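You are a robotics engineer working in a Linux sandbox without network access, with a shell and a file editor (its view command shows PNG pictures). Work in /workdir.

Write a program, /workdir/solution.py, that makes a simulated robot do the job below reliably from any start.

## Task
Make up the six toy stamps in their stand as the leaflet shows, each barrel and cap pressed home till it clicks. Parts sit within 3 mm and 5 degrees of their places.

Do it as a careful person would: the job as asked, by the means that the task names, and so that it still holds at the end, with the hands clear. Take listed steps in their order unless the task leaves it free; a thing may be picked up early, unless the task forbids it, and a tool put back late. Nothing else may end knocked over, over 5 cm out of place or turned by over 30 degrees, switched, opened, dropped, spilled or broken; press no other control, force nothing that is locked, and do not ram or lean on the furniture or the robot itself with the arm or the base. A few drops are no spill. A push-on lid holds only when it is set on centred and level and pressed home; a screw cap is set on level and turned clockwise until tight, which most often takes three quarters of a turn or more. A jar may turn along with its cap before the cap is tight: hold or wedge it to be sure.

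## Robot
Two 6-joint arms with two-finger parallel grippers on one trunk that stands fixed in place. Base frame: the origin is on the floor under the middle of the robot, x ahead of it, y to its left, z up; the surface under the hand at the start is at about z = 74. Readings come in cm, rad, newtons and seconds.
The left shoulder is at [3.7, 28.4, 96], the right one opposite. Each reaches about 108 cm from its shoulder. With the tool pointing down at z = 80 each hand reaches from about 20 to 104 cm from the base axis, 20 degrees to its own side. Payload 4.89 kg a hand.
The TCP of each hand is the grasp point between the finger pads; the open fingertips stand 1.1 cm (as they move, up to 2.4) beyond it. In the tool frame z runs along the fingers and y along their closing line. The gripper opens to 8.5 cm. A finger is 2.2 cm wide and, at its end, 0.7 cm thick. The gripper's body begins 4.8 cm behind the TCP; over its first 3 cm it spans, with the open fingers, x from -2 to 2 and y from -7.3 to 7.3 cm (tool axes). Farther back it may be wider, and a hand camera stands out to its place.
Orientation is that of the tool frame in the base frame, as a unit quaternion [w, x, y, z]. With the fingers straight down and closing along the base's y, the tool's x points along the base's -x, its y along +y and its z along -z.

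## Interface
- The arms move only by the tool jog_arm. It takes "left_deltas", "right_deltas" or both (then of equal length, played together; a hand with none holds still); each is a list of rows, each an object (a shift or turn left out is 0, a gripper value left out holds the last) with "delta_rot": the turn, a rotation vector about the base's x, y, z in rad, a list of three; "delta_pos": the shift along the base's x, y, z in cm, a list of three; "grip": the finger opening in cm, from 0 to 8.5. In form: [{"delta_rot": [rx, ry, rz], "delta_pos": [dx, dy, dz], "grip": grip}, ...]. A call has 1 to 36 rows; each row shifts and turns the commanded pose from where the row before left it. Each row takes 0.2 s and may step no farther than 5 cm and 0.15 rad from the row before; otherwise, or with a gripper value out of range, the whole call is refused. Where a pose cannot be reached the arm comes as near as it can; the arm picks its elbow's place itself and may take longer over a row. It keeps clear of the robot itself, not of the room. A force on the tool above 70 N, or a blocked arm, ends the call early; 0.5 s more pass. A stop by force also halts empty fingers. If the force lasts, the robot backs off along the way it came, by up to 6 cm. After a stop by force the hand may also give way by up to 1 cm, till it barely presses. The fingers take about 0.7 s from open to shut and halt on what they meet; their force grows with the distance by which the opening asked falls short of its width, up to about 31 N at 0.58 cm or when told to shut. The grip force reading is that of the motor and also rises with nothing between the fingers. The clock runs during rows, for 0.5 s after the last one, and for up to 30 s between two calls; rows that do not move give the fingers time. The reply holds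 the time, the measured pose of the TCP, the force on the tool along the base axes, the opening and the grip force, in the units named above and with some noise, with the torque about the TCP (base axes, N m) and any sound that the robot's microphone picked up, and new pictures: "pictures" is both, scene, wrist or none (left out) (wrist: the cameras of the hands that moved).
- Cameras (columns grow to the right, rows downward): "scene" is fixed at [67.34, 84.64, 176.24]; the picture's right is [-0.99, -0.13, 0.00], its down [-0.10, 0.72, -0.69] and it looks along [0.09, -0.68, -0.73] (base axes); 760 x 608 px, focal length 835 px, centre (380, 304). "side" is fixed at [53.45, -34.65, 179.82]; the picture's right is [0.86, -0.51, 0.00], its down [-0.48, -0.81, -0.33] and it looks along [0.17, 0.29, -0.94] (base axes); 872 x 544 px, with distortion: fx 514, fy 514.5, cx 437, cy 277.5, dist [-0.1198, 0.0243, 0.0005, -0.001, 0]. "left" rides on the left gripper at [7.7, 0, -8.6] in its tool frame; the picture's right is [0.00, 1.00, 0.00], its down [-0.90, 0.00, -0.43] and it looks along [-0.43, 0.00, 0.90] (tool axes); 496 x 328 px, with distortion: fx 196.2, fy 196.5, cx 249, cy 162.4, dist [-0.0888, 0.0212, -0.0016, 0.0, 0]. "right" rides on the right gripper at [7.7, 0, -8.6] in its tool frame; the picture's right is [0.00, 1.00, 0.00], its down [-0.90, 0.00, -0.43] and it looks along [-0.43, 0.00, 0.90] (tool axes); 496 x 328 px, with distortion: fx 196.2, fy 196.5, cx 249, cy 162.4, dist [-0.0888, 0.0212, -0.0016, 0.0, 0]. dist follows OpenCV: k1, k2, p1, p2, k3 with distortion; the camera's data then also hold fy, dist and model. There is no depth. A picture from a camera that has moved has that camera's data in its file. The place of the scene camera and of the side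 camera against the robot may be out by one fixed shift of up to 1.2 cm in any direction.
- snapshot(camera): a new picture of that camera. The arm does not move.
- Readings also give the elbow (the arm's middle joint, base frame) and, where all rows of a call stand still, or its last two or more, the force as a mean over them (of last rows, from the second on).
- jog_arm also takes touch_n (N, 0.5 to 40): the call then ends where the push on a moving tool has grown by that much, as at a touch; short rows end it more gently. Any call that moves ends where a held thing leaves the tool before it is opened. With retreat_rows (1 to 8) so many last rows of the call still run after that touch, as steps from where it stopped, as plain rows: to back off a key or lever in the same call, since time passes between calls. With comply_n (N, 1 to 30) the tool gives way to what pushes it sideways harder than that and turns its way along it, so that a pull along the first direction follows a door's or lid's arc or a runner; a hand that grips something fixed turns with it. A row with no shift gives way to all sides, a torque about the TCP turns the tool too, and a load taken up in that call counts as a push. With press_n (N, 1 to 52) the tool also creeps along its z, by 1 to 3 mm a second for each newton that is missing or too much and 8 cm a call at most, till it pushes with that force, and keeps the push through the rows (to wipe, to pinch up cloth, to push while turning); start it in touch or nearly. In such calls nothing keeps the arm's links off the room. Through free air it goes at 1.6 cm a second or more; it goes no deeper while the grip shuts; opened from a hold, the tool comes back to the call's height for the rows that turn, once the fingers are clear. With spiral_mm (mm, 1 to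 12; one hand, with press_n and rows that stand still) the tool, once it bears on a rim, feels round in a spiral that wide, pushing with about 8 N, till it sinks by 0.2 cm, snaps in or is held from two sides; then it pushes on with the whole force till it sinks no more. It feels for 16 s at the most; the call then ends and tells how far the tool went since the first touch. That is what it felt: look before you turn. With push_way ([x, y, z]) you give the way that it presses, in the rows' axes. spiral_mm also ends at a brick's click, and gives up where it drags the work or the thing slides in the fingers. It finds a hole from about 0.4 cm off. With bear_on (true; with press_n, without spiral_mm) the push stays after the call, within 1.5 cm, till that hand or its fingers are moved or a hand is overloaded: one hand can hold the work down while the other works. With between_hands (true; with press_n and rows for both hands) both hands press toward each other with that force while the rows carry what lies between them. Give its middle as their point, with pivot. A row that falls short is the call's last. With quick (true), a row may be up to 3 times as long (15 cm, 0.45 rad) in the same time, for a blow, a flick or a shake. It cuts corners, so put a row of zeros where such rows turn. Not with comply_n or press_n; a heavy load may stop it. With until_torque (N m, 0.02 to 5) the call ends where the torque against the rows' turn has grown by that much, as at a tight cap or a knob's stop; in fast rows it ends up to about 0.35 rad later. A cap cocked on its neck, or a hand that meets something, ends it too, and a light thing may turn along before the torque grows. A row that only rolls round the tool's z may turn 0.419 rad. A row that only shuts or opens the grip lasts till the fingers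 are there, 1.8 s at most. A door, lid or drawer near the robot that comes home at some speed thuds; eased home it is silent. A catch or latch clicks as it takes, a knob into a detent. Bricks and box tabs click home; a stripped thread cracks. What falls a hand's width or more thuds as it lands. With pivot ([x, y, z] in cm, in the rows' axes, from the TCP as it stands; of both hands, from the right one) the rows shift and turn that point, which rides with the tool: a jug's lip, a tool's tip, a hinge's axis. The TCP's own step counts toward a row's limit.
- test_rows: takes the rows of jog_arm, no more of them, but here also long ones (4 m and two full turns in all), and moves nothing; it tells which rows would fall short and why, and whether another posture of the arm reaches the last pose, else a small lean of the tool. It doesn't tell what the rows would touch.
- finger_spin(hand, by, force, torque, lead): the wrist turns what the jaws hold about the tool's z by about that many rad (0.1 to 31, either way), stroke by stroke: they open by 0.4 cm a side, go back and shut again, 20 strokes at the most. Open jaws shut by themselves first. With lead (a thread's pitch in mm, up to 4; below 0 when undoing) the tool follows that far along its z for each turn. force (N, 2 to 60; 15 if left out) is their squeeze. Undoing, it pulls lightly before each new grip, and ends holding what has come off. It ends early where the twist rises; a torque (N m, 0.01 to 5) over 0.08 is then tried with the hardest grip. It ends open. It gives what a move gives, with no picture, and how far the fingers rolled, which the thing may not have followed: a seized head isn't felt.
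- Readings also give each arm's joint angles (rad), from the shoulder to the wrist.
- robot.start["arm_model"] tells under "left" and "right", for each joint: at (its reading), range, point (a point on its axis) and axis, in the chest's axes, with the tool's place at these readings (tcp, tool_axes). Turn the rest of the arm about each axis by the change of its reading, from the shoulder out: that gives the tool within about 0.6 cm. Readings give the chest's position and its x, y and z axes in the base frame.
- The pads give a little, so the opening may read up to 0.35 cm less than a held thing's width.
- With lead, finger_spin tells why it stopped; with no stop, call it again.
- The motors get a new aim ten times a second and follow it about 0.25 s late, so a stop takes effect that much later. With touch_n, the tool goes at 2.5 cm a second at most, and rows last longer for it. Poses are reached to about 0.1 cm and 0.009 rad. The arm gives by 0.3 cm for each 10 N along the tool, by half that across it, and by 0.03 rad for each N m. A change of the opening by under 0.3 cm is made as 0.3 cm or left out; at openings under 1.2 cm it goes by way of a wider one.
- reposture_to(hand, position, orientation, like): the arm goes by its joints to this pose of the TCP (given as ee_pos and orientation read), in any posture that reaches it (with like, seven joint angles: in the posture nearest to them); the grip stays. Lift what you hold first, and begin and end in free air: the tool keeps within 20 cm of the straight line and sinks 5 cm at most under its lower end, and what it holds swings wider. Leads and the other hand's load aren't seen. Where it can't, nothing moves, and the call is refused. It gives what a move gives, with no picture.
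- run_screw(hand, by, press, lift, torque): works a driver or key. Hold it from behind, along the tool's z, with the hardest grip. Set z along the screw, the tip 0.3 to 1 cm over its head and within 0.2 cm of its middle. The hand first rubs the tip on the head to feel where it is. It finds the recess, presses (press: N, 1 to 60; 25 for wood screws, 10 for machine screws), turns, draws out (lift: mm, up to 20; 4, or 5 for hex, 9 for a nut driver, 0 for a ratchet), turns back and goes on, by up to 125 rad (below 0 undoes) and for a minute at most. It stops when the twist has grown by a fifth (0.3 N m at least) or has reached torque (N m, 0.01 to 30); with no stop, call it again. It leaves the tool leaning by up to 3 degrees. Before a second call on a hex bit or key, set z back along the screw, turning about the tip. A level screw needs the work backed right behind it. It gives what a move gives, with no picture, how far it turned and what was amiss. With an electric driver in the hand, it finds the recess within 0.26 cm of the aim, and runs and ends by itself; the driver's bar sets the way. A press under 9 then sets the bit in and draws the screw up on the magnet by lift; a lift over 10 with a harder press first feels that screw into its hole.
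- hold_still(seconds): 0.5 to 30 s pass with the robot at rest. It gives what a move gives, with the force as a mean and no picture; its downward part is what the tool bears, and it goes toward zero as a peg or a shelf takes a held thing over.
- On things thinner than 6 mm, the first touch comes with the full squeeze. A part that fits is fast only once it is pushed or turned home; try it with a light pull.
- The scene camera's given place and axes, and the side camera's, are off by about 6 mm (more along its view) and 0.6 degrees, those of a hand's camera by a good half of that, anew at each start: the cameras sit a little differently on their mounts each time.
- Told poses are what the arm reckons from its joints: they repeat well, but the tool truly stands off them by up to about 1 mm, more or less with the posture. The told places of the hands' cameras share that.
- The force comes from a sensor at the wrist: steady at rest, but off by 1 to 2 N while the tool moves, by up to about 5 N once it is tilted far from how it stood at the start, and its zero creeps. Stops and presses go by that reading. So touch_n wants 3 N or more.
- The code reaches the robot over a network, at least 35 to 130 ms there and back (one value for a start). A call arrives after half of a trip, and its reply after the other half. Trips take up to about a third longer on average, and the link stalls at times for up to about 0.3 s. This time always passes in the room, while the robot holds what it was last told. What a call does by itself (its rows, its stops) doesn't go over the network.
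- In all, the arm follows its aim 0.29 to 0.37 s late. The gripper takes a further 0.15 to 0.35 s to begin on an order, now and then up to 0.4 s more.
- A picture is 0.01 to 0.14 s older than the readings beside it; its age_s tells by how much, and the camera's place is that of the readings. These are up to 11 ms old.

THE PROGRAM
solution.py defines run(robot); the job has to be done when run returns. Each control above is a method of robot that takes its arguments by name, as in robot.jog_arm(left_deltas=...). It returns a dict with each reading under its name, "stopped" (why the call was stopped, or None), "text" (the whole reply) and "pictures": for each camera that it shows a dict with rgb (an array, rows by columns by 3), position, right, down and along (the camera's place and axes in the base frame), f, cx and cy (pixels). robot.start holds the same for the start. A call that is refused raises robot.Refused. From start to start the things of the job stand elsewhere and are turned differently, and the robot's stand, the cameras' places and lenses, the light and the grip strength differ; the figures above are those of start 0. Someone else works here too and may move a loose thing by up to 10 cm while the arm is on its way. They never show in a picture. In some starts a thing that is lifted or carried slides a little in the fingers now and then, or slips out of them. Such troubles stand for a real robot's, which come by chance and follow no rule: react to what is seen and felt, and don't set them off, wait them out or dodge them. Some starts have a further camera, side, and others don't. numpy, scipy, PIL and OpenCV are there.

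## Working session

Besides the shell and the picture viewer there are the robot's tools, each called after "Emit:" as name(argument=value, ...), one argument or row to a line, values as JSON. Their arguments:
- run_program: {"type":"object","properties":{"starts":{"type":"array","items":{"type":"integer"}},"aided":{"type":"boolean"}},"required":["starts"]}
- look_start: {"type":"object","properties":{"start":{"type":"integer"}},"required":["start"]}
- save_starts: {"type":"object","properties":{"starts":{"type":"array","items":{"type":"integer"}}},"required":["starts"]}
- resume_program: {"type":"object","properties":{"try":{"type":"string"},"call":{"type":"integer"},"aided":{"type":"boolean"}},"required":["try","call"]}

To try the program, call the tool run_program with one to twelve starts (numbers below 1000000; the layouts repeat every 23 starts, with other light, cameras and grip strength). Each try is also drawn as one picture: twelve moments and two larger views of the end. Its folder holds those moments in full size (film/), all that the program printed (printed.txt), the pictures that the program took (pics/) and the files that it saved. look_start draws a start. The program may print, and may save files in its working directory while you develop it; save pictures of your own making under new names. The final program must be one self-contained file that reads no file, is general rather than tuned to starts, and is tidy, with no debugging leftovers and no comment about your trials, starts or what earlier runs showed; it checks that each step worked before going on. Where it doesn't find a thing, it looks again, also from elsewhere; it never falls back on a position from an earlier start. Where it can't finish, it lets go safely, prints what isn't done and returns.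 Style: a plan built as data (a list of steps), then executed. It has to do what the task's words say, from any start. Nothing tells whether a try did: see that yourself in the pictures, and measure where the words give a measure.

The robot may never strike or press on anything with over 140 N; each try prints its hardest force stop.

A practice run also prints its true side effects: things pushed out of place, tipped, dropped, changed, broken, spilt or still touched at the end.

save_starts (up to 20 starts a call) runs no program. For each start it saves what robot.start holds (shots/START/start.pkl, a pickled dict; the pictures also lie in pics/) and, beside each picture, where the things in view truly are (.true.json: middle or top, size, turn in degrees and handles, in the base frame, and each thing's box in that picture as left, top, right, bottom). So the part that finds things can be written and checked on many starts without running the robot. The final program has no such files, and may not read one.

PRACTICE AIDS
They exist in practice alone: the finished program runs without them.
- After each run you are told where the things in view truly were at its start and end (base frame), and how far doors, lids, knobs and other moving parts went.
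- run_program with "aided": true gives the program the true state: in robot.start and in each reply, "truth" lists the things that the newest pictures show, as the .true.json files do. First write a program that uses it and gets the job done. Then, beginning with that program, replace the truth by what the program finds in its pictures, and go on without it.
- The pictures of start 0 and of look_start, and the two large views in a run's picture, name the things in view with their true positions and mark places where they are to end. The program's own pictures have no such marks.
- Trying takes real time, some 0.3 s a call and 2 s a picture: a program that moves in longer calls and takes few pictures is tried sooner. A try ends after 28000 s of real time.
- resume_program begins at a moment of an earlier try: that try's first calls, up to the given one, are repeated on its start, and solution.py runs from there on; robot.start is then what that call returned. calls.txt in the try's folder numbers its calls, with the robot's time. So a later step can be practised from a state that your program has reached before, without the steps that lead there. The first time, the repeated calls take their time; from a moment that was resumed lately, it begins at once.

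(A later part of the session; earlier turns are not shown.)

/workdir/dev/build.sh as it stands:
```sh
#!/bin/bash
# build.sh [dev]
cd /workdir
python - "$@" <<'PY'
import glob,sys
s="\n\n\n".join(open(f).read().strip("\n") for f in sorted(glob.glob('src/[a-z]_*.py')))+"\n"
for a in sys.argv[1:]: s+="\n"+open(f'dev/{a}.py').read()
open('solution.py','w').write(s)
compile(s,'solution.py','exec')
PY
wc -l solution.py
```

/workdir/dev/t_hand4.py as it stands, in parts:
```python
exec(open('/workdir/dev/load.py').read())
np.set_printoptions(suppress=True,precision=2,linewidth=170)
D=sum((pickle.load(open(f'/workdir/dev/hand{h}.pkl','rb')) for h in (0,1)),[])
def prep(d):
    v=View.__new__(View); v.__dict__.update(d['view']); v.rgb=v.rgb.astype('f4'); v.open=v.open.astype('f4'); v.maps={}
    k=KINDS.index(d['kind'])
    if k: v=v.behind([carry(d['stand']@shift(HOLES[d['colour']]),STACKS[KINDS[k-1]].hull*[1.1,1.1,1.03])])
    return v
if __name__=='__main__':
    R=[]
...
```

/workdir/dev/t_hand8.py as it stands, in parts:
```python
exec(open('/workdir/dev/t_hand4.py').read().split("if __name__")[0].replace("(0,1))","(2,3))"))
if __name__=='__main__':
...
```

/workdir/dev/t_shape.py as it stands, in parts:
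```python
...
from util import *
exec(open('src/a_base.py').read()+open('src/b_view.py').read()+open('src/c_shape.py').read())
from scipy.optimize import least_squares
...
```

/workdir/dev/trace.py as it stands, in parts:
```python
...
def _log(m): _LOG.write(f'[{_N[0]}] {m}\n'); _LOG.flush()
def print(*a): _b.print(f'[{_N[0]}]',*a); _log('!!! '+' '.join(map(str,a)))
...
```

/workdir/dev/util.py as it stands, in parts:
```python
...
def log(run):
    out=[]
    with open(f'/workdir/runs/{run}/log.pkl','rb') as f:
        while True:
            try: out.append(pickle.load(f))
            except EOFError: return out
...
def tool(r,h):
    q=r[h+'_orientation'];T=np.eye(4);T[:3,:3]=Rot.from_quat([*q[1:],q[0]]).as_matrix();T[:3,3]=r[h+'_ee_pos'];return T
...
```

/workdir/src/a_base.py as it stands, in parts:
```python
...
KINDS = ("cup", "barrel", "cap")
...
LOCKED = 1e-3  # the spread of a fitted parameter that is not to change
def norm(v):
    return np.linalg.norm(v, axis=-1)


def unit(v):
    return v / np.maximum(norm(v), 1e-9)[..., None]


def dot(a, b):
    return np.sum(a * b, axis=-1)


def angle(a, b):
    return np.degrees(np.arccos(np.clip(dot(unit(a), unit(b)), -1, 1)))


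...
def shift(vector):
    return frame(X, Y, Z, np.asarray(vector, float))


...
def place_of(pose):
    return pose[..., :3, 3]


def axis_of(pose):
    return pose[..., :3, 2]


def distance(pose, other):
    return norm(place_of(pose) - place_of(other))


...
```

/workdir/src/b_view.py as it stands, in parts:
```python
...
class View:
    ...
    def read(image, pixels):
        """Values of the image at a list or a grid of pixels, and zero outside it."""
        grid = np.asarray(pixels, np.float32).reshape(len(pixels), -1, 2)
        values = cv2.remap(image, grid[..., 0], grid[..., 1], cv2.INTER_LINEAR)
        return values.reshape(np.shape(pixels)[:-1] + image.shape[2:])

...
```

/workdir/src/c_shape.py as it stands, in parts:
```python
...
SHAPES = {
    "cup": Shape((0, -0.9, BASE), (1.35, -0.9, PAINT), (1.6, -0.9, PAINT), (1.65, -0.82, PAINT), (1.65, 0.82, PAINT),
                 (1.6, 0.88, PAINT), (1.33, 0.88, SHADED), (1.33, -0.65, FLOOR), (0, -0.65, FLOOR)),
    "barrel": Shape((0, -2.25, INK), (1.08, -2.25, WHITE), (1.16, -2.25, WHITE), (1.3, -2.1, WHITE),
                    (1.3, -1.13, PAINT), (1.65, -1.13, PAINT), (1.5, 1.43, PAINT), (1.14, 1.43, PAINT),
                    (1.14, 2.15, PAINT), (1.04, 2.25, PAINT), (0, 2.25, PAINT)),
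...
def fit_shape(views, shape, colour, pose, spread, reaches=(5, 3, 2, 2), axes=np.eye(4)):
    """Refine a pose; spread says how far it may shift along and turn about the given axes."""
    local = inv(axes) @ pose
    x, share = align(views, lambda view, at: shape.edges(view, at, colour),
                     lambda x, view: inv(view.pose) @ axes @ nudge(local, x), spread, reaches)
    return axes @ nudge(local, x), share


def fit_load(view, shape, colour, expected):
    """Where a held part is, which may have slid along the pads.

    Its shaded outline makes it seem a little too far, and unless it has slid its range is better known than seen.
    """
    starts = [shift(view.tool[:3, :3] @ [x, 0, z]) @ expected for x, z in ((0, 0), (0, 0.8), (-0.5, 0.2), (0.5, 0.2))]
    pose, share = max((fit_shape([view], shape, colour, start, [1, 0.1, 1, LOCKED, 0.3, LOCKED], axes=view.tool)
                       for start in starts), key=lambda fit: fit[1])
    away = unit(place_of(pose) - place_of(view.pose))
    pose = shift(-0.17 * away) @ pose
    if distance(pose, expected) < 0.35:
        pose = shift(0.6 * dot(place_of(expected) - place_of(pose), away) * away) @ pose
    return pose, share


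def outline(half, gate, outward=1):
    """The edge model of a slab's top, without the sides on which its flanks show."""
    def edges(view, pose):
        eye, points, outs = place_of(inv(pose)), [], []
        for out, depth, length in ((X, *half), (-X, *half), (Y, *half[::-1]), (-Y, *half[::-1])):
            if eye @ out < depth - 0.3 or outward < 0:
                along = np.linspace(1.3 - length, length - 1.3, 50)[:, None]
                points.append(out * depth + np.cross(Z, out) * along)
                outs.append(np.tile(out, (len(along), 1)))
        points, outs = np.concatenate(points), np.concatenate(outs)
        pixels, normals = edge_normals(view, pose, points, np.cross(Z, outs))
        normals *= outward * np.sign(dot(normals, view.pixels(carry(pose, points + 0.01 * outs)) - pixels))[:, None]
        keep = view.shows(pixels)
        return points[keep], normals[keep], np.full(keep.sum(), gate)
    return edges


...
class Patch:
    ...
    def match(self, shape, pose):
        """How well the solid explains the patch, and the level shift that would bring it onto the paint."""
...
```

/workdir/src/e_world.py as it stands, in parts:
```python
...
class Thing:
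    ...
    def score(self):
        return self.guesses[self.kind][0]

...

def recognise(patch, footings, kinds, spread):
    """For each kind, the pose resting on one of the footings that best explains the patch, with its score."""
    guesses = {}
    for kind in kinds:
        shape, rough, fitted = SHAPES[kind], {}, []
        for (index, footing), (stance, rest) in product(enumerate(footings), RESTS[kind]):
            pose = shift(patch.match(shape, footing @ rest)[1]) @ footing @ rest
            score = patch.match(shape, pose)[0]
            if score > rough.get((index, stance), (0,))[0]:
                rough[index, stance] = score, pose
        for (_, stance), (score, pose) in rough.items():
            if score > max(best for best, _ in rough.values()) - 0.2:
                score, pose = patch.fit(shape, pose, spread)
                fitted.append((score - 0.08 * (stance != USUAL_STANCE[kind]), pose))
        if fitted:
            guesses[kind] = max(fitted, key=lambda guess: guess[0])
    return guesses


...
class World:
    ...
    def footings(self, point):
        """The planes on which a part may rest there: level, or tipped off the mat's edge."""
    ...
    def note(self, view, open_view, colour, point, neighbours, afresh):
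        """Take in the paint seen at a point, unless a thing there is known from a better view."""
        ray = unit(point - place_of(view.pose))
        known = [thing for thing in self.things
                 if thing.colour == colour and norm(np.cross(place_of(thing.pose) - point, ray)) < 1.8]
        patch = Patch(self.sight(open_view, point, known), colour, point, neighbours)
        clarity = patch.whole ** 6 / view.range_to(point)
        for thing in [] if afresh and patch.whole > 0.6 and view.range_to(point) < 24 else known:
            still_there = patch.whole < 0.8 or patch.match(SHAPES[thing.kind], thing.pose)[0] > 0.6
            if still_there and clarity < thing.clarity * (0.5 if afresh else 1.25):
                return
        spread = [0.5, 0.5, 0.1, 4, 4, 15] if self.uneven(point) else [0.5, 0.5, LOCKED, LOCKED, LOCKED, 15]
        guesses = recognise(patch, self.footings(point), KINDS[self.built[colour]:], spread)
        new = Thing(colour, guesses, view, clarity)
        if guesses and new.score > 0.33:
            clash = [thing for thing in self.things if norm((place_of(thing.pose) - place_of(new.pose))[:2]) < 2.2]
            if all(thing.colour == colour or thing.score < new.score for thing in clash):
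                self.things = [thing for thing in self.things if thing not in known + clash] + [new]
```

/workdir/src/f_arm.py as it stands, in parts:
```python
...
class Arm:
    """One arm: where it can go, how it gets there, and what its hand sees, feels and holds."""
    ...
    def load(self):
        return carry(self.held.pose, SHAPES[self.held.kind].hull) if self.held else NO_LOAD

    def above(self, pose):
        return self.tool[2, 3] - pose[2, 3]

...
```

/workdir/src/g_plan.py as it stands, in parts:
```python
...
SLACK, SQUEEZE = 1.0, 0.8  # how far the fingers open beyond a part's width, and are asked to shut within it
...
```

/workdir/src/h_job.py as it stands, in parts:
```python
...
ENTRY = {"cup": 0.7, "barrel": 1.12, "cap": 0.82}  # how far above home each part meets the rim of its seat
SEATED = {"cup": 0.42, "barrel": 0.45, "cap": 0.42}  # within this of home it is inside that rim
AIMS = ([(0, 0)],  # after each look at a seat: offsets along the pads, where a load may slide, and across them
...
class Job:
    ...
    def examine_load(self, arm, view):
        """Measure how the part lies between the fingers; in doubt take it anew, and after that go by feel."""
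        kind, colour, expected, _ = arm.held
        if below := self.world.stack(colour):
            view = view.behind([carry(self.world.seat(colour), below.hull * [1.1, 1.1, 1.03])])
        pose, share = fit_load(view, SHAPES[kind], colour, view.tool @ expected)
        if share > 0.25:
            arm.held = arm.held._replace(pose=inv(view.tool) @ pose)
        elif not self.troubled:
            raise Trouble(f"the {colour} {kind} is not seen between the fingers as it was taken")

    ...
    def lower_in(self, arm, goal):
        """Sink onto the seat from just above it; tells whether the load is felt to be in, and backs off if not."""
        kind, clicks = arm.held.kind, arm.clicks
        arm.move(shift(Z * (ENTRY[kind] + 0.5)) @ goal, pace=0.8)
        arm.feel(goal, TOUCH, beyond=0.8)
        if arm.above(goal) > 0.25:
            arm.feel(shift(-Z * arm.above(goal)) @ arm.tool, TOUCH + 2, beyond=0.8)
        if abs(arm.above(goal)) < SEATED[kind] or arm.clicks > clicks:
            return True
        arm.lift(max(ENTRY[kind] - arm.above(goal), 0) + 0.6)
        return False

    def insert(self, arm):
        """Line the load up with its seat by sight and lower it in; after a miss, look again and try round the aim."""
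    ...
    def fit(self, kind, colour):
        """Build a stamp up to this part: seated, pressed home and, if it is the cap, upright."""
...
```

View /workdir/v/a.png

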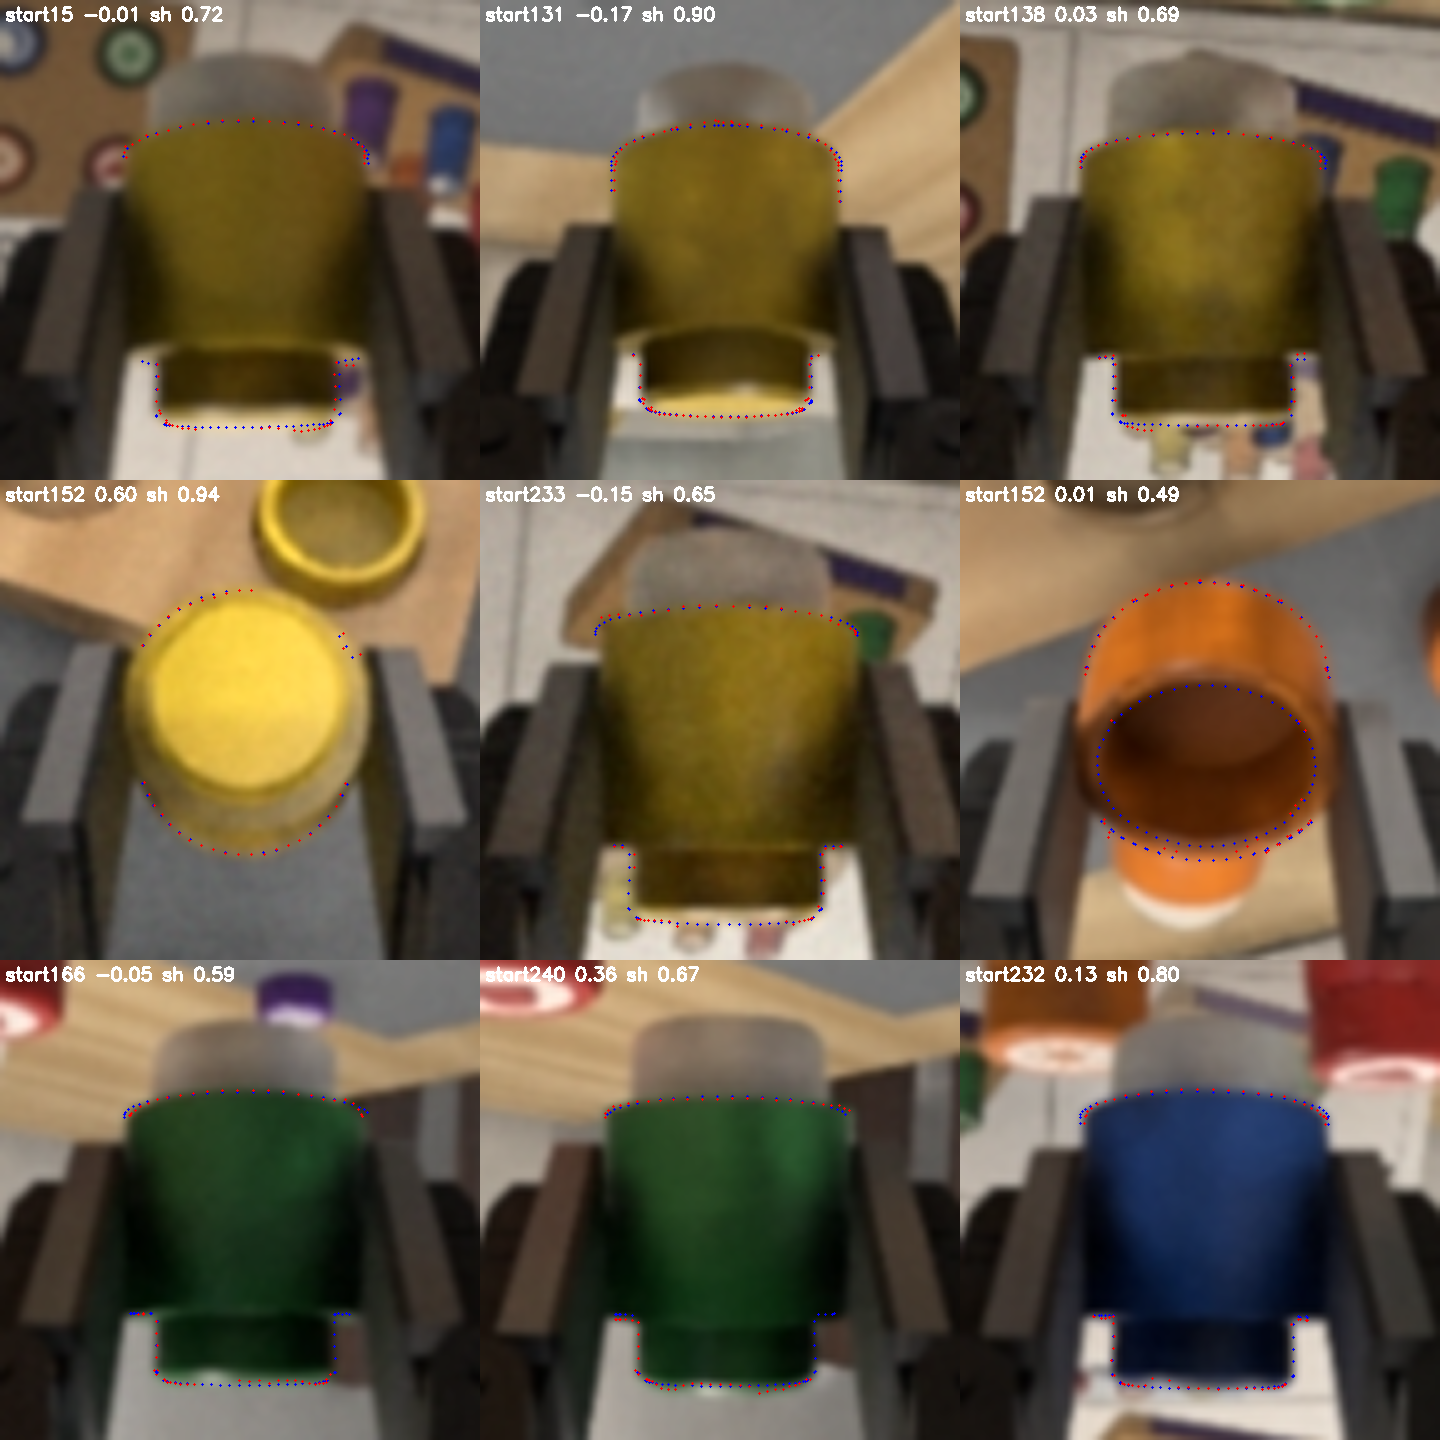

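```bash
cd /workdir && export OMP_NUM_THREADS=1 && cat > dev/t_hand9.py <<'E'
h=int(sys.argv[1]) if 0 else None
exec(open('/workdir/dev/t_hand4.py').read().split("if __name__")[0].replace("(0,1))","HS)").replace("np.set_print","HS=eval(sys.argv[1]); np.set_print"))
SL=[(0,0),(0,.35),(0,.7),(0,1.1),(.5,0),(-.5,0),(-.35,.35),(.35,.35)]; out=[]
ST=((0, 0), (0, 0.8), (-0.5, 0.2), (0.5, 0.2))
for d in D:
    if not d['first']: continue
    v=prep(d); k,c=d['kind'],d['colour']
    for j,(sx,sz) in enumerate(SL):
        E=v.tool@shift([-sx,0,-sz])@d['pose']
        fits=[fit_shape([v],SHAPES[k],c,shift(v.tool[:3,:3]@[x,0,z])@E,[1,.1,1,LOCKED,.3,LOCKED],axes=v.tool) for x,z in ST]
        out.append(dict(k=k,c=c,j=j,E=place_of(E),eye=place_of(v.pose),fits=[(place_of(p),s) for p,s in fits],t=np.array(d['truth']['centre']),run=d['run'],call=d['call'],lean=d['lean']))
pickle.dump(out,open(sys.argv[2],'wb'))
E
sed -i '1d' dev/t_hand9.py; time (python dev/t_hand9.py "(0,2)" dev/f0.pkl & python dev/t_hand9.py "(1,3)" dev/f1.pkl; wait)
cat > dev/t_hand10.py <<'E'
import pickle,numpy as np
D=pickle.load(open('/workdir/dev/f0.pkl','rb'))+pickle.load(open('/workdir/dev/f1.pkl','rb'))
n=np.linalg.norm
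def old(d):
    p,s=max(d['fits'],key=lambda f:f[1]); a=(p-d['eye'])/n(p-d['eye']); p=p-.17*a
    if n(p-d['E'])<.35: p=p+.6*((d['E']-p)@a)*a
    return p
def new(pen,bias,doubt,keep,side=.35,cap=.5):
    def f(d):
        p,s=max(d['fits'],key=lambda f:f[1]-pen*min(n(f[0]-d['E']),cap)); a=(p-d['eye'])/n(p-d['eye'])
        r=(p-d['E'])@a-bias; s=n(np.cross(p-d['E'],a))
        return p-(bias+(0 if np.hypot(r/doubt,s/side)>1 else (1-keep)*r))*a
    return f
def ev(k,f,name):
    r=[]
    for j in range(8):
        e=np.array([f(d)-d['t'] for d in D if d['k']==k and d['j']==j]); h=n(e[:,:2],axis=1)
        r.append(f'{np.sqrt((h**2).mean()):.3f}/{(h>.22).sum():3d}/{(abs(e[:,2])>.28).sum():2d}')
    print(f'{k:6s} {name:26s}',len(e),*r)
if __name__=='__main__':
  for k,b in (('cup',.1),('barrel',.1),('cap',.25)):
    ev(k,old,'old')
    for a in [(0,b,.35,.4),(.3,b,.35,.4),(.3,b,.35,.6),(.3,b,.5,.4),(.3,b,.65,.3),(.5,b,.5,.4),(.3,b,.5,.4,.25),(.3,.17,.45,.4)]: ev(k,new(*a),str(a))
E
python dev/t_hand10.py
```

```text
cup    old                        268 0.086/  0/ 0 0.130/  8/ 1 0.097/  0/ 0 0.105/  3/ 3 0.096/  0/ 0 0.098/  0/ 0 0.122/ 16/20 0.097/  0/ 0
cup    (0, 0.1, 0.35, 0.4)        268 0.088/  0/ 0 0.113/  2/ 0 0.093/  1/ 0 0.098/  4/ 3 0.094/  2/ 0 0.093/  2/ 0 0.097/  3/ 1 0.093/  2/ 0
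cup    (0.3, 0.1, 0.35, 0.4)      268 0.088/  0/ 0 0.116/  5/ 2 0.096/  3/ 2 0.098/  4/ 3 0.094/  2/ 0 0.093/  2/ 0 0.097/  3/ 1 0.093/  2/ 0
cup    (0.3, 0.1, 0.35, 0.6)      268 0.088/  0/ 0 0.107/  3/ 3 0.097/  3/ 2 0.098/  4/ 3 0.094/  2/ 0 0.093/  2/ 0 0.095/  3/ 0 0.093/  2/ 0
cup    (0.3, 0.1, 0.5, 0.4)       268 0.088/  0/ 0 0.126/  7/ 2 0.096/  3/ 2 0.098/  4/ 3 0.094/  2/ 0 0.093/  2/ 0 0.152/ 29/26 0.093/  2/ 0
cup    (0.3, 0.1, 0.65, 0.3)      268 0.088/  0/ 0 0.136/ 10/ 2 0.096/  3/ 2 0.098/  4/ 3 0.095/  3/ 0 0.094/  2/ 0 0.206/ 93/86 0.093/  2/ 0
cup    (0.5, 0.1, 0.5, 0.4)       268 0.088/  0/ 0 0.128/  9/ 8 0.112/ 10/ 9 0.098/  4/ 3 0.094/  2/ 0 0.093/  2/ 0 0.158/ 33/31 0.093/  2/ 0
cup    (0.3, 0.1, 0.5, 0.4, 0.25) 268 0.088/  0/ 0 0.115/  5/ 2 0.097/  3/ 2 0.098/  4/ 3 0.094/  2/ 0 0.093/  2/ 0 0.141/ 22/20 0.093/  2/ 0
cup    (0.3, 0.17, 0.45, 0.4)     268 0.086/  0/ 0 0.137/ 11/ 4 0.102/  2/ 2 0.105/  3/ 3 0.096/  0/ 0 0.098/  0/ 0 0.169/ 54/53 0.097/  0/ 0
barrel old                        221 0.115/  7/ 4 0.190/ 71/13 0.156/ 35/ 7 0.178/ 35/ 9 0.157/ 35/14 0.161/ 36/11 0.203/ 60/14 0.150/ 30/10
barrel (0, 0.1, 0.35, 0.4)        221 0.120/ 11/10 0.179/ 58/15 0.146/ 29/11 0.160/ 26/12 0.150/ 32/19 0.161/ 32/15 0.167/ 39/13 0.142/ 24/14
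barrel (0.3, 0.1, 0.35, 0.4)      221 0.113/ 10/ 8 0.181/ 58/15 0.146/ 29/11 0.168/ 26/12 0.147/ 30/20 0.161/ 32/15 0.170/ 39/13 0.142/ 24/14
barrel (0.3, 0.1, 0.35, 0.6)      221 0.120/  9/ 8 0.168/ 40/15 0.146/ 29/11 0.169/ 26/12 0.147/ 30/19 0.160/ 32/15 0.162/ 38/13 0.142/ 24/14
barrel (0.3, 0.1, 0.5, 0.4)       221 0.108/  8/ 4 0.190/ 68/14 0.146/ 29/11 0.168/ 26/12 0.147/ 30/22 0.162/ 33/15 0.230/ 93/21 0.142/ 24/14
barrel (0.3, 0.1, 0.65, 0.3)      221 0.103/  6/ 1 0.203/ 81/13 0.147/ 29/12 0.168/ 26/12 0.148/ 30/25 0.163/ 34/15 0.293/132/45 0.142/ 24/14
barrel (0.5, 0.1, 0.5, 0.4)       221 0.106/  7/ 4 0.190/ 67/14 0.146/ 29/11 0.168/ 26/12 0.146/ 29/22 0.162/ 34/15 0.230/ 93/21 0.143/ 24/15
barrel (0.3, 0.1, 0.5, 0.4, 0.25) 221 0.108/  8/ 6 0.182/ 60/15 0.146/ 29/11 0.168/ 26/12 0.147/ 30/19 0.161/ 33/15 0.217/ 82/21 0.142/ 24/14
barrel (0.3, 0.17, 0.45, 0.4)     221 0.110/  7/ 2 0.198/ 78/12 0.156/ 35/ 7 0.186/ 35/ 9 0.155/ 34/15 0.161/ 36/11 0.242/ 93/22 0.150/ 30/10
cap    old                        220 0.100/  1/ 0 0.108/  1/ 0 0.110/  2/ 0 0.110/  1/ 0 0.117/  4/ 0 0.137/  3/ 1 0.110/  2/ 0 0.113/  2/ 0
cap    (0, 0.25, 0.35, 0.4)       220 0.090/  0/ 0 0.102/  0/ 0 0.086/  0/ 0 0.086/  0/ 0 0.088/  0/ 0 0.115/  1/ 1 0.093/  3/ 0 0.087/  0/ 0
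cap    (0.3, 0.25, 0.35, 0.4)     220 0.090/  0/ 0 0.102/  0/ 0 0.086/  0/ 0 0.086/  0/ 0 0.089/  0/ 0 0.115/  1/ 1 0.093/  3/ 0 0.087/  0/ 0
cap    (0.3, 0.25, 0.35, 0.6)     220 0.087/  0/ 0 0.092/  0/ 0 0.086/  0/ 0 0.086/  0/ 0 0.089/  0/ 0 0.115/  1/ 1 0.090/  0/ 0 0.087/  0/ 0
cap    (0.3, 0.25, 0.5, 0.4)      220 0.090/  0/ 0 0.111/  1/ 0 0.087/  0/ 0 0.086/  0/ 0 0.095/  4/ 0 0.115/  1/ 1 0.143/ 19/ 5 0.087/  0/ 0
cap    (0.3, 0.25, 0.65, 0.3)     220 0.091/  1/ 0 0.124/  7/ 1 0.094/  4/ 1 0.086/  0/ 0 0.104/  7/ 2 0.116/  1/ 1 0.199/ 73/33 0.087/  0/ 0
cap    (0.5, 0.25, 0.5, 0.4)      220 0.090/  0/ 0 0.111/  1/ 0 0.087/  0/ 0 0.086/  0/ 0 0.095/  4/ 0 0.095/  1/ 1 0.143/ 19/ 5 0.087/  0/ 0
cap    (0.3, 0.25, 0.5, 0.4, 0.25) 220 0.089/  0/ 0 0.103/  0/ 0 0.086/  0/ 0 0.086/  0/ 0 0.088/  0/ 0 0.115/  1/ 1 0.119/ 12/ 3 0.087/  0/ 0
cap    (0.3, 0.17, 0.45, 0.4)     220 0.100/  1/ 0 0.104/  1/ 0 0.110/  2/ 0 0.110/  1/ 0 0.124/ 10/ 0 0.137/  3/ 1 0.114/  3/ 0 0.112/  2/ 0
real	3m15.971s
user	6m22.818s
sys	0m1.598s
```

```bash
cd /workdir && cat > dev/t_ins2.py <<'E'
exec(open('/workdir/dev/t_ins.py').read().split("    for a,b in zip")[0]+"""    for a in A:
        z=a['z']
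        for (n,v),(m,w) in zip(z,z[1:]):
            if n=='t4' and m.startswith('t6'): R.setdefault(a['k'],[]).append((v,w))
for k in R: print(k,sorted(R[k]))
""")
E
python dev/t_ins2.py $(cd runs; ls -d 015_* 016_* 017_* 018_* | grep -v 015_start6) | sed 's/, /,/g'
```

```text
cap [(0.34,-0.05),(0.34,-0.03),(0.35,0.0),(0.37,0.03),(0.38,-0.03),(0.38,-0.02),(0.38,-0.01),(0.38,0.0),(0.39,-0.0),(0.4,-0.05),(0.4,-0.01),(0.4,0.04),(0.4,0.05),(0.4,0.07),(0.41,-0.03),(0.42,-0.04),(0.42,-0.03),(0.42,0.02),(0.43,0.0),(0.43,0.04),(0.44,0.0),(0.44,0.04),(0.44,0.05),(0.44,0.07),(0.45,-0.02),(0.45,-0.02),(0.45,-0.01),(0.45,0.02),(0.45,0.05),(0.45,0.09),(0.45,0.09),(0.46,-0.01),(0.46,0.03),(0.46,0.08),(0.46,0.08),(0.46,0.1),(0.47,-0.01),(0.47,0.1),(0.47,0.26),(0.48,-0.02),(0.48,0.02),(0.48,0.06),(0.49,-0.0),(0.49,0.01),(0.49,0.07),(0.49,0.09),(0.49,0.09),(0.5,0.0),(0.51,0.03),(0.51,0.08),(0.51,0.08),(0.52,0.0),(0.52,0.05),(0.52,0.08),(0.53,0.03),(0.53,0.07),(0.53,0.14),(0.56,0.02),(0.56,0.06),(0.57,0.1)]
cup [(0.27,-0.04),(0.27,0.0),(0.28,-0.05),(0.29,0.03),(0.29,0.28),(0.3,0.04),(0.3,0.12),(0.31,0.33),(0.32,-0.02),(0.33,0.03),(0.33,0.04),(0.33,0.29),(0.33,0.33),(0.34,-0.01),(0.34,0.0),(0.34,0.0),(0.34,0.01),(0.34,0.04),(0.34,0.29),(0.34,0.34),(0.35,0.3),(0.36,0.03),(0.36,0.04),(0.36,0.05),(0.36,0.07),(0.36,0.31),(0.36,0.33),(0.36,0.34),(0.37,0.07),(0.37,0.09),(0.38,0.33),(0.38,0.38),(0.39,0.05),(0.39,0.23),(0.39,0.37),(0.39,0.39),(0.41,0.07),(0.41,0.19),(0.41,0.3),(0.42,-0.02),(0.43,-0.08),(0.43,0.09),(0.43,0.42),(0.44,-0.04),(0.44,0.13),(0.44,0.27),(0.44,0.29),(0.44,0.3),(0.45,0.04),(0.45,0.26),(0.45,0.37),(0.46,0.0),(0.47,0.27),(0.47,0.4),(0.48,0.26),(0.48,0.29),(0.48,0.47),(0.49,0.26),(0.5,0.04),(0.5,0.29),(0.5,0.37),(0.51,0.03),(0.51,0.33),(0.51,0.34),(0.51,0.4),(0.51,0.43),(0.52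,0.02),(0.52,0.11),(0.52,0.34),(0.53,0.03),(0.53,0.51),(0.53,0.53),(0.54,0.08),(0.54,0.44),(0.54,0.5),(0.56,0.49),(0.57,0.51),(0.58,0.51),(0.6,0.07),(0.6,0.53),(0.61,0.58),(0.61,0.61),(0.62,0.62),(0.65,0.64),(0.66,0.61),(0.66,0.64),(0.67,0.66),(0.68,0.66),(0.71,0.71),(0.72,0.72),(0.75,0.75),(0.75,0.75),(0.93,0.84)]
barrel [(0.25,0.24),(0.28,0.26),(0.3,0.15),(0.3,0.3),(0.34,0.32),(0.35,0.34),(0.37,0.15),(0.43,0.4),(0.52,0.3),(0.68,0.59),(0.71,0.69),(0.78,0.17),(0.78,0.73),(0.81,0.7),(0.84,0.15),(0.84,0.83),(0.87,0.87),(0.92,0.89),(0.93,0.91),(0.94,0.92),(0.95,0.95),(0.96,0.95),(0.97,0.93),(0.97,0.97),(0.98,0.97),(0.98,0.98),(0.99,0.97),(1.0,0.98),(1.0,0.98),(1.0,0.99),(1.0,0.99),(1.0,0.99),(1.01,0.97),(1.01,0.99),(1.01,1.01),(1.03,0.97),(1.03,0.97),(1.05,1.04),(1.07,1.06),(1.07,1.06),(1.09,1.08),(1.09,1.09),(1.1,0.99),(1.11,1.08),(1.11,1.11),(1.12,1.11),(1.14,1.13),(1.16,1.11),(1.17,1.16)]
```

```bash
cd /workdir && python - <<'E'
import re
p='src/c_shape.py'; s=open(p).read()
a=s.index('def fit_load('); b=s.index('def outline(')
s=s[:a]+'''# How much too far a held part seems by its shaded outline, and up to what error its range may be misjudged.
RANGING = {"cup": (0.12, 0.35), "barrel": (0.14, 0.5), "cap": (0.25, 0.35)}


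def fit_load(view, kind, colour, expected):
    """Where a held part is, which may have slid along the pads; unless it has, its range is half taken on trust."""
    starts = [shift(view.tool[:3, :3] @ [x, 0, z]) @ expected for x, z in ((0, 0), (0, 0.8), (-0.5, 0.2), (0.5, 0.2))]
    fits = [fit_shape([view], SHAPES[kind], colour, start, [1, 0.1, 1, LOCKED, 0.3, LOCKED], axes=view.tool)
            for start in starts]
    pose, share = max(fits, key=lambda fit: fit[1] - 0.3 * min(distance(fit[0], expected), 0.5))
    away, off = unit(place_of(pose) - place_of(view.pose)), place_of(pose) - place_of(expected)
    bias, doubt = RANGING[kind]
    farther = dot(off, away) - bias
    slid = np.hypot(farther / doubt, norm(np.cross(off, away)) / 0.35) > 1
    return shift(-(bias + (0 if slid else farther / 2)) * away) @ pose, share


'''+s[b:]
open(p,'w').write(s)
p='src/h_job.py'; s=open(p).read()
s=s.replace("fit_load(view, SHAPES[kind], colour,","fit_load(view, kind, colour,")
s=s.replace('''        if arm.above(goal) > 0.25:
''','''        if 0.25 < arm.above(goal) < 0.85 * ENTRY[kind]:
''')
s=s.replace('"barrel": 0.45, "cap": 0.42}','"barrel": 0.62, "cap": 0.42}')
open(p,'w').write(s)
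p='src/e_world.py'; s=open(p).read()
s=s.replace('''def recognise(patch, footings, kinds, spread):
    """For each kind, the pose resting on one of the footings that best explains the patch, with its score."""
''','''def recognise(patch, footings, kinds, spread, laid=()):
    """For each kind, the pose resting on one of the footings that best explains the patch, with its score.

    A part on its side looks much the same from both ends, so it keeps the direction in which it was laid.
    """
''')
s=s.replace('''            pose = shift(patch.match(shape, footing @ rest)[1]) @ footing @ rest
''','''            if stance == 90 and any(angle(axis_of(rest), axis) > 135 for axis in laid):
                continue
            pose = shift(patch.match(shape, footing @ rest)[1]) @ footing @ rest
''')
s=s.replace('''        guesses = recognise(patch, self.footings(point), KINDS[self.built[colour]:], spread)
''','''        laid = [axis_of(thing.pose) for thing in known if thing.view is None and thing.kind != "barrel"]
        guesses = recognise(patch, self.footings(point), KINDS[self.built[colour]:], spread, laid)
''')
open(p,'w').write(s)
E
cat >> dev/t_hand10.py <<'E'
E
python - <<'E'
exec(open('/workdir/dev/t_hand10.py').read().split("if __name__")[0])
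for k,b,d in (('cup',.12,.35),('barrel',.14,.5),('cap',.25,.35)): ev(k,new(.3,b,d,.5),'')
E
dev/build.sh trace rec; awk 'length>120{print FILENAME": "FNR": "length}' src/*.py; cat dev/snap.py dev/t_find.py
```

```text
cup                               268 0.087/  0/ 0 0.115/  3/ 3 0.097/  2/ 2 0.098/  3/ 3 0.092/  1/ 0 0.092/  0/ 0 0.098/  2/ 2 0.092/  0/ 0
barrel                            221 0.113/  8/ 4 0.186/ 63/11 0.149/ 30/ 9 0.177/ 30/10 0.149/ 30/16 0.158/ 33/12 0.227/ 98/19 0.144/ 27/10
cap                               220 0.088/  0/ 0 0.097/  0/ 0 0.086/  0/ 0 0.086/  0/ 0 0.089/  0/ 0 0.115/  1/ 1 0.091/  1/ 0 0.087/  0/ 0
1736 solution.py
# snap.py run call...: replay the run's own program and save the world as it was just before each call
import sys,os; sys.path.insert(0,'/workdir/dev')
from util import *
import util
RUN=sys.argv[1]; CALLS=sorted(map(int,sys.argv[2:])); L=log(RUN)
os.makedirs(f'/tmp/snap_{RUN}',exist_ok=True); os.chdir(f'/tmp/snap_{RUN}')
src=open(f'/workdir/runs/{RUN}/solution.py').read().split('# ---- development recorder')[0]
exec(compile(src,'sol','exec'))
class R:
    class Refused(Exception): pass
    n=0; start=L[0][2]
    def jog_arm(s,**k):
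        s.n+=1
        if s.n in CALLS:
            pickle.dump((JOB[0].world,{a.name:(a.mount,a.grey) for a in JOB[0].arms}),open(f'/workdir/runs/{RUN}/snap{s.n}.pkl','wb'))
            if s.n==CALLS[-1]: sys.exit()
        if set(k)!=set(L[s.n][1]): print('diverged',s.n); sys.exit()
        return L[s.n][2]
JOB=[]; _i=Job.__init__
def init(s,r): _i(s,r); JOB.append(s)
Job.__init__=init
run(R())
exec(open('/workdir/dev/load.py').read())
np.set_printoptions(suppress=True,precision=2,linewidth=170)
def show(W,c): print('   ',[(t.kind,round(float(t.score),2),place_of(t.pose)[:2].round(1).tolist(),round(float(t.clarity),4),t.view is V) for t in W.things if t.colour==c])
for a in sys.argv[1:]:
    run,call,c=a.split(':'); W,M=pickle.load(open(f'/workdir/runs/{run}/snap{call}.pkl','rb')); r=log(run)[int(call)][2]; h=list(r['pictures'])[0]
    V=View(r['pictures'][h],tool(r,h),r[h+'_gripper_width'],M[h][0],W.mat,M[h][1]); print(a); show(W,c)
    ov=W.without_stand_paint(V)
    S=paint_spots(ov,MAT_Z+1.2)[c]
    for p in S:
        if 1:
            known=[t for t in W.things if t.colour==c and norm(np.cross(place_of(t.pose)-p,unit(p-place_of(V.pose))))<1.8]
            P=Patch(W.sight(ov,p,known),c,p,[o for o in S if o is not p]); g=recognise(P,W.footings(p),KINDS[W.built[c]:],[0.5, 0.5, LOCKED, LOCKED, LOCKED, 15])
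            print('  spot',p,'whole',round(P.whole,2),'clarity',round(P.whole**6/V.range_to(p),4),'known',len(known),{k:(round(float(s),2),place_of(q)[:2].round(1).tolist()) for k,(s,q) in g.items()})
    W.update(V,c); show(W,c)
```

```bash
cd /workdir && grep -H "held thing left" runs/01[3-8]*/trace.txt | cut -c1-150; python - <<'E'
import sys,re,glob; sys.path.insert(0,'dev')
from util import *
for f in sorted(glob.glob('runs/01[3-8]*/trace.txt')):
    run=f.split('/')[1]; L=None
    for line in open(f):
        m=re.match(r'\[(\d+)\]\s+(\w+) .*held thing left',line)
        if m:
            L=L or log(run); i=int(m[1]); h=m[2]
            j=i
            while not any('grip' in r for r in L[j][1].get(h+'_deltas',[])): j-=1
            print(run,i,'rows',len(L[i][1][h+'_deltas']),'calls since grip',i-j,'t since grip',round(L[i][2]['clock']-L[j][2]['clock'],1),'grip at',L[j][2][h+'_ee_pos'],'now',L[i][2][h+'_ee_pos'])
E
```

```text
runs/013_start4/trace.txt:[333]    right {} z 82.46 F [-0.4, 1.0, 0.9] w 3.61 ['stopped in row 8 (right hand): the held thing left the tool; the comma
runs/014_start4/trace.txt:[381]    right {} z 83.49 F [1.2, -2.2, 1.2] w 2.12 ['stopped in row 18 (right hand): the held thing left the tool; the comm
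runs/016_start14/trace.txt:[687]    right {} z 86.65 F [1.3, -0.7, 0.1] w 2.24 ['heard: thud', 'stopped in row 14 (right hand): the held thing left th
runs/016_start15/trace.txt:[147]    right {} z 82.02 F [0.7, -0.1, 0.2] w 2.53 ['stopped in row 12 (right hand): the held thing left the tool; the com
runs/016_start18/trace.txt:[72]    left {'touch_n': 4} z 81.07 F [0.5, -0.2, 0.6] w 2.24 ['stopped in row 1 (left hand): the held thing left the tool;
runs/017_start166/trace.txt:[227]    left {} z 85.83 F [-0.9, 0.6, -0.4] w 2.56 ['stopped in row 5 (left hand): the held thing left the tool; the comm
runs/017_start166/trace.txt:[264]    right {} z 83.02 F [-0.6, 0.4, 0.3] w 2.52 ['stopped in row 5 (right hand): the held thing left the tool; the com
runs/018_start236/trace.txt:[147]    right {} z 81.97 F [1.6, -1.7, -1.2] w 2.37 ['stopped in row 19 (right hand): the held thing left the tool; the c
runs/018_start240/trace.txt:[231]    left {} z 86.89 F [-0.8, 0.9, -0.7] w 2.18 ['stopped in row 7 (left hand): the held thing left the tool; the comm
runs/018_start240/trace.txt:[472]    right {} z 86.76 F [-0.8, -0.1, 0.0] w 2.04 ['heard: thud', 'stopped in row 11 (right hand): the held thing left 
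013_start4 333 rows 30 calls since grip 3 t since grip 4.8 grip at [83.14, -55.91, 76.66] now [81.83, -46.92, 82.46]
014_start4 381 rows 31 calls since grip 2 t since grip 6.0 grip at [66.41, -43.96, 77.39] now [72.32, -31.38, 83.49]
016_start14 687 rows 25 calls since grip 2 t since grip 5.1 grip at [87.03, -19.73, 77.3] now [82.88, -9.59, 86.65]
016_start15 147 rows 31 calls since grip 2 t since grip 4.9 grip at [96.14, -34.62, 77.45] now [92.36, -30.16, 82.02]
016_start18 72 rows 20 calls since grip 6 t since grip 8.8 grip at [77.0, 19.11, 77.82] now [83.12, 5.06, 81.07]
017_start166 227 rows 5 calls since grip 10 t since grip 17.4 grip at [83.09, 18.58, 77.87] now [78.5, -0.28, 85.83]
017_start166 264 rows 10 calls since grip 2 t since grip 3.3 grip at [69.11, 7.26, 77.85] now [72.08, 0.43, 83.02]
018_start236 147 rows 19 calls since grip 2 t since grip 6.0 grip at [85.6, -47.37, 76.84] now [69.72, -28.26, 81.97]
018_start240 231 rows 13 calls since grip 2 t since grip 4.0 grip at [84.26, 20.57, 77.49] now [84.87, 10.92, 86.89]
018_start240 472 rows 17 calls since grip 2 t since grip 4.6 grip at [65.28, -29.75, 77.38] now [73.29, -11.13, 86.76]
```

```bash
cd /workdir && cat dev/rec.py && cat > dev/hook_drop.py <<'E'

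# ---- development: lose the load now and then ----
_play2=Arm.play; _RNG=[]
def _drop(s,rows,**k):
    if not _RNG: _RNG.append(np.random.default_rng(int(s.robot.start['pictures']['scene']['rgb'].sum())))
    if s.held and len(rows)>=12 and not k and _RNG[0].random()<0.2:
        i=int(_RNG[0].uniform(0.25,0.95)*len(rows)); w=s.held.grip.width
        rows=[dict(r) for r in rows[:min(i+4,31)]]+[{},{},{'grip':w-SQUEEZE},{},{}]; rows[min(i,30)]['grip']=w+0.7
        _log(f'FORCED DROP {s.held.colour} {s.held.kind} row {i}')
    return _play2(s,rows,**k)
Arm.play=_drop
E
dev/build.sh trace hook_drop rec
```

```text
# ---- development recorder ----
import pickle as _pk
class _Rec:
    def __init__(s, robot):
        s.r = robot; s.Refused = robot.Refused; s.start = robot.start
        s.f = open('log.pkl', 'wb'); s.put('start', {}, robot.start); s.n = 0
    def put(s, name, kw, r):
        _pk.dump((name, kw, r), s.f); s.f.flush()
    def __getattr__(s, name):
        def call(**kw):
            r = getattr(s.r, name)(**kw); s.n += 1; s.put(name, kw, r); return r
        return call
_run = run
def run(robot):
    _run(_Rec(robot))
1748 solution.py
```

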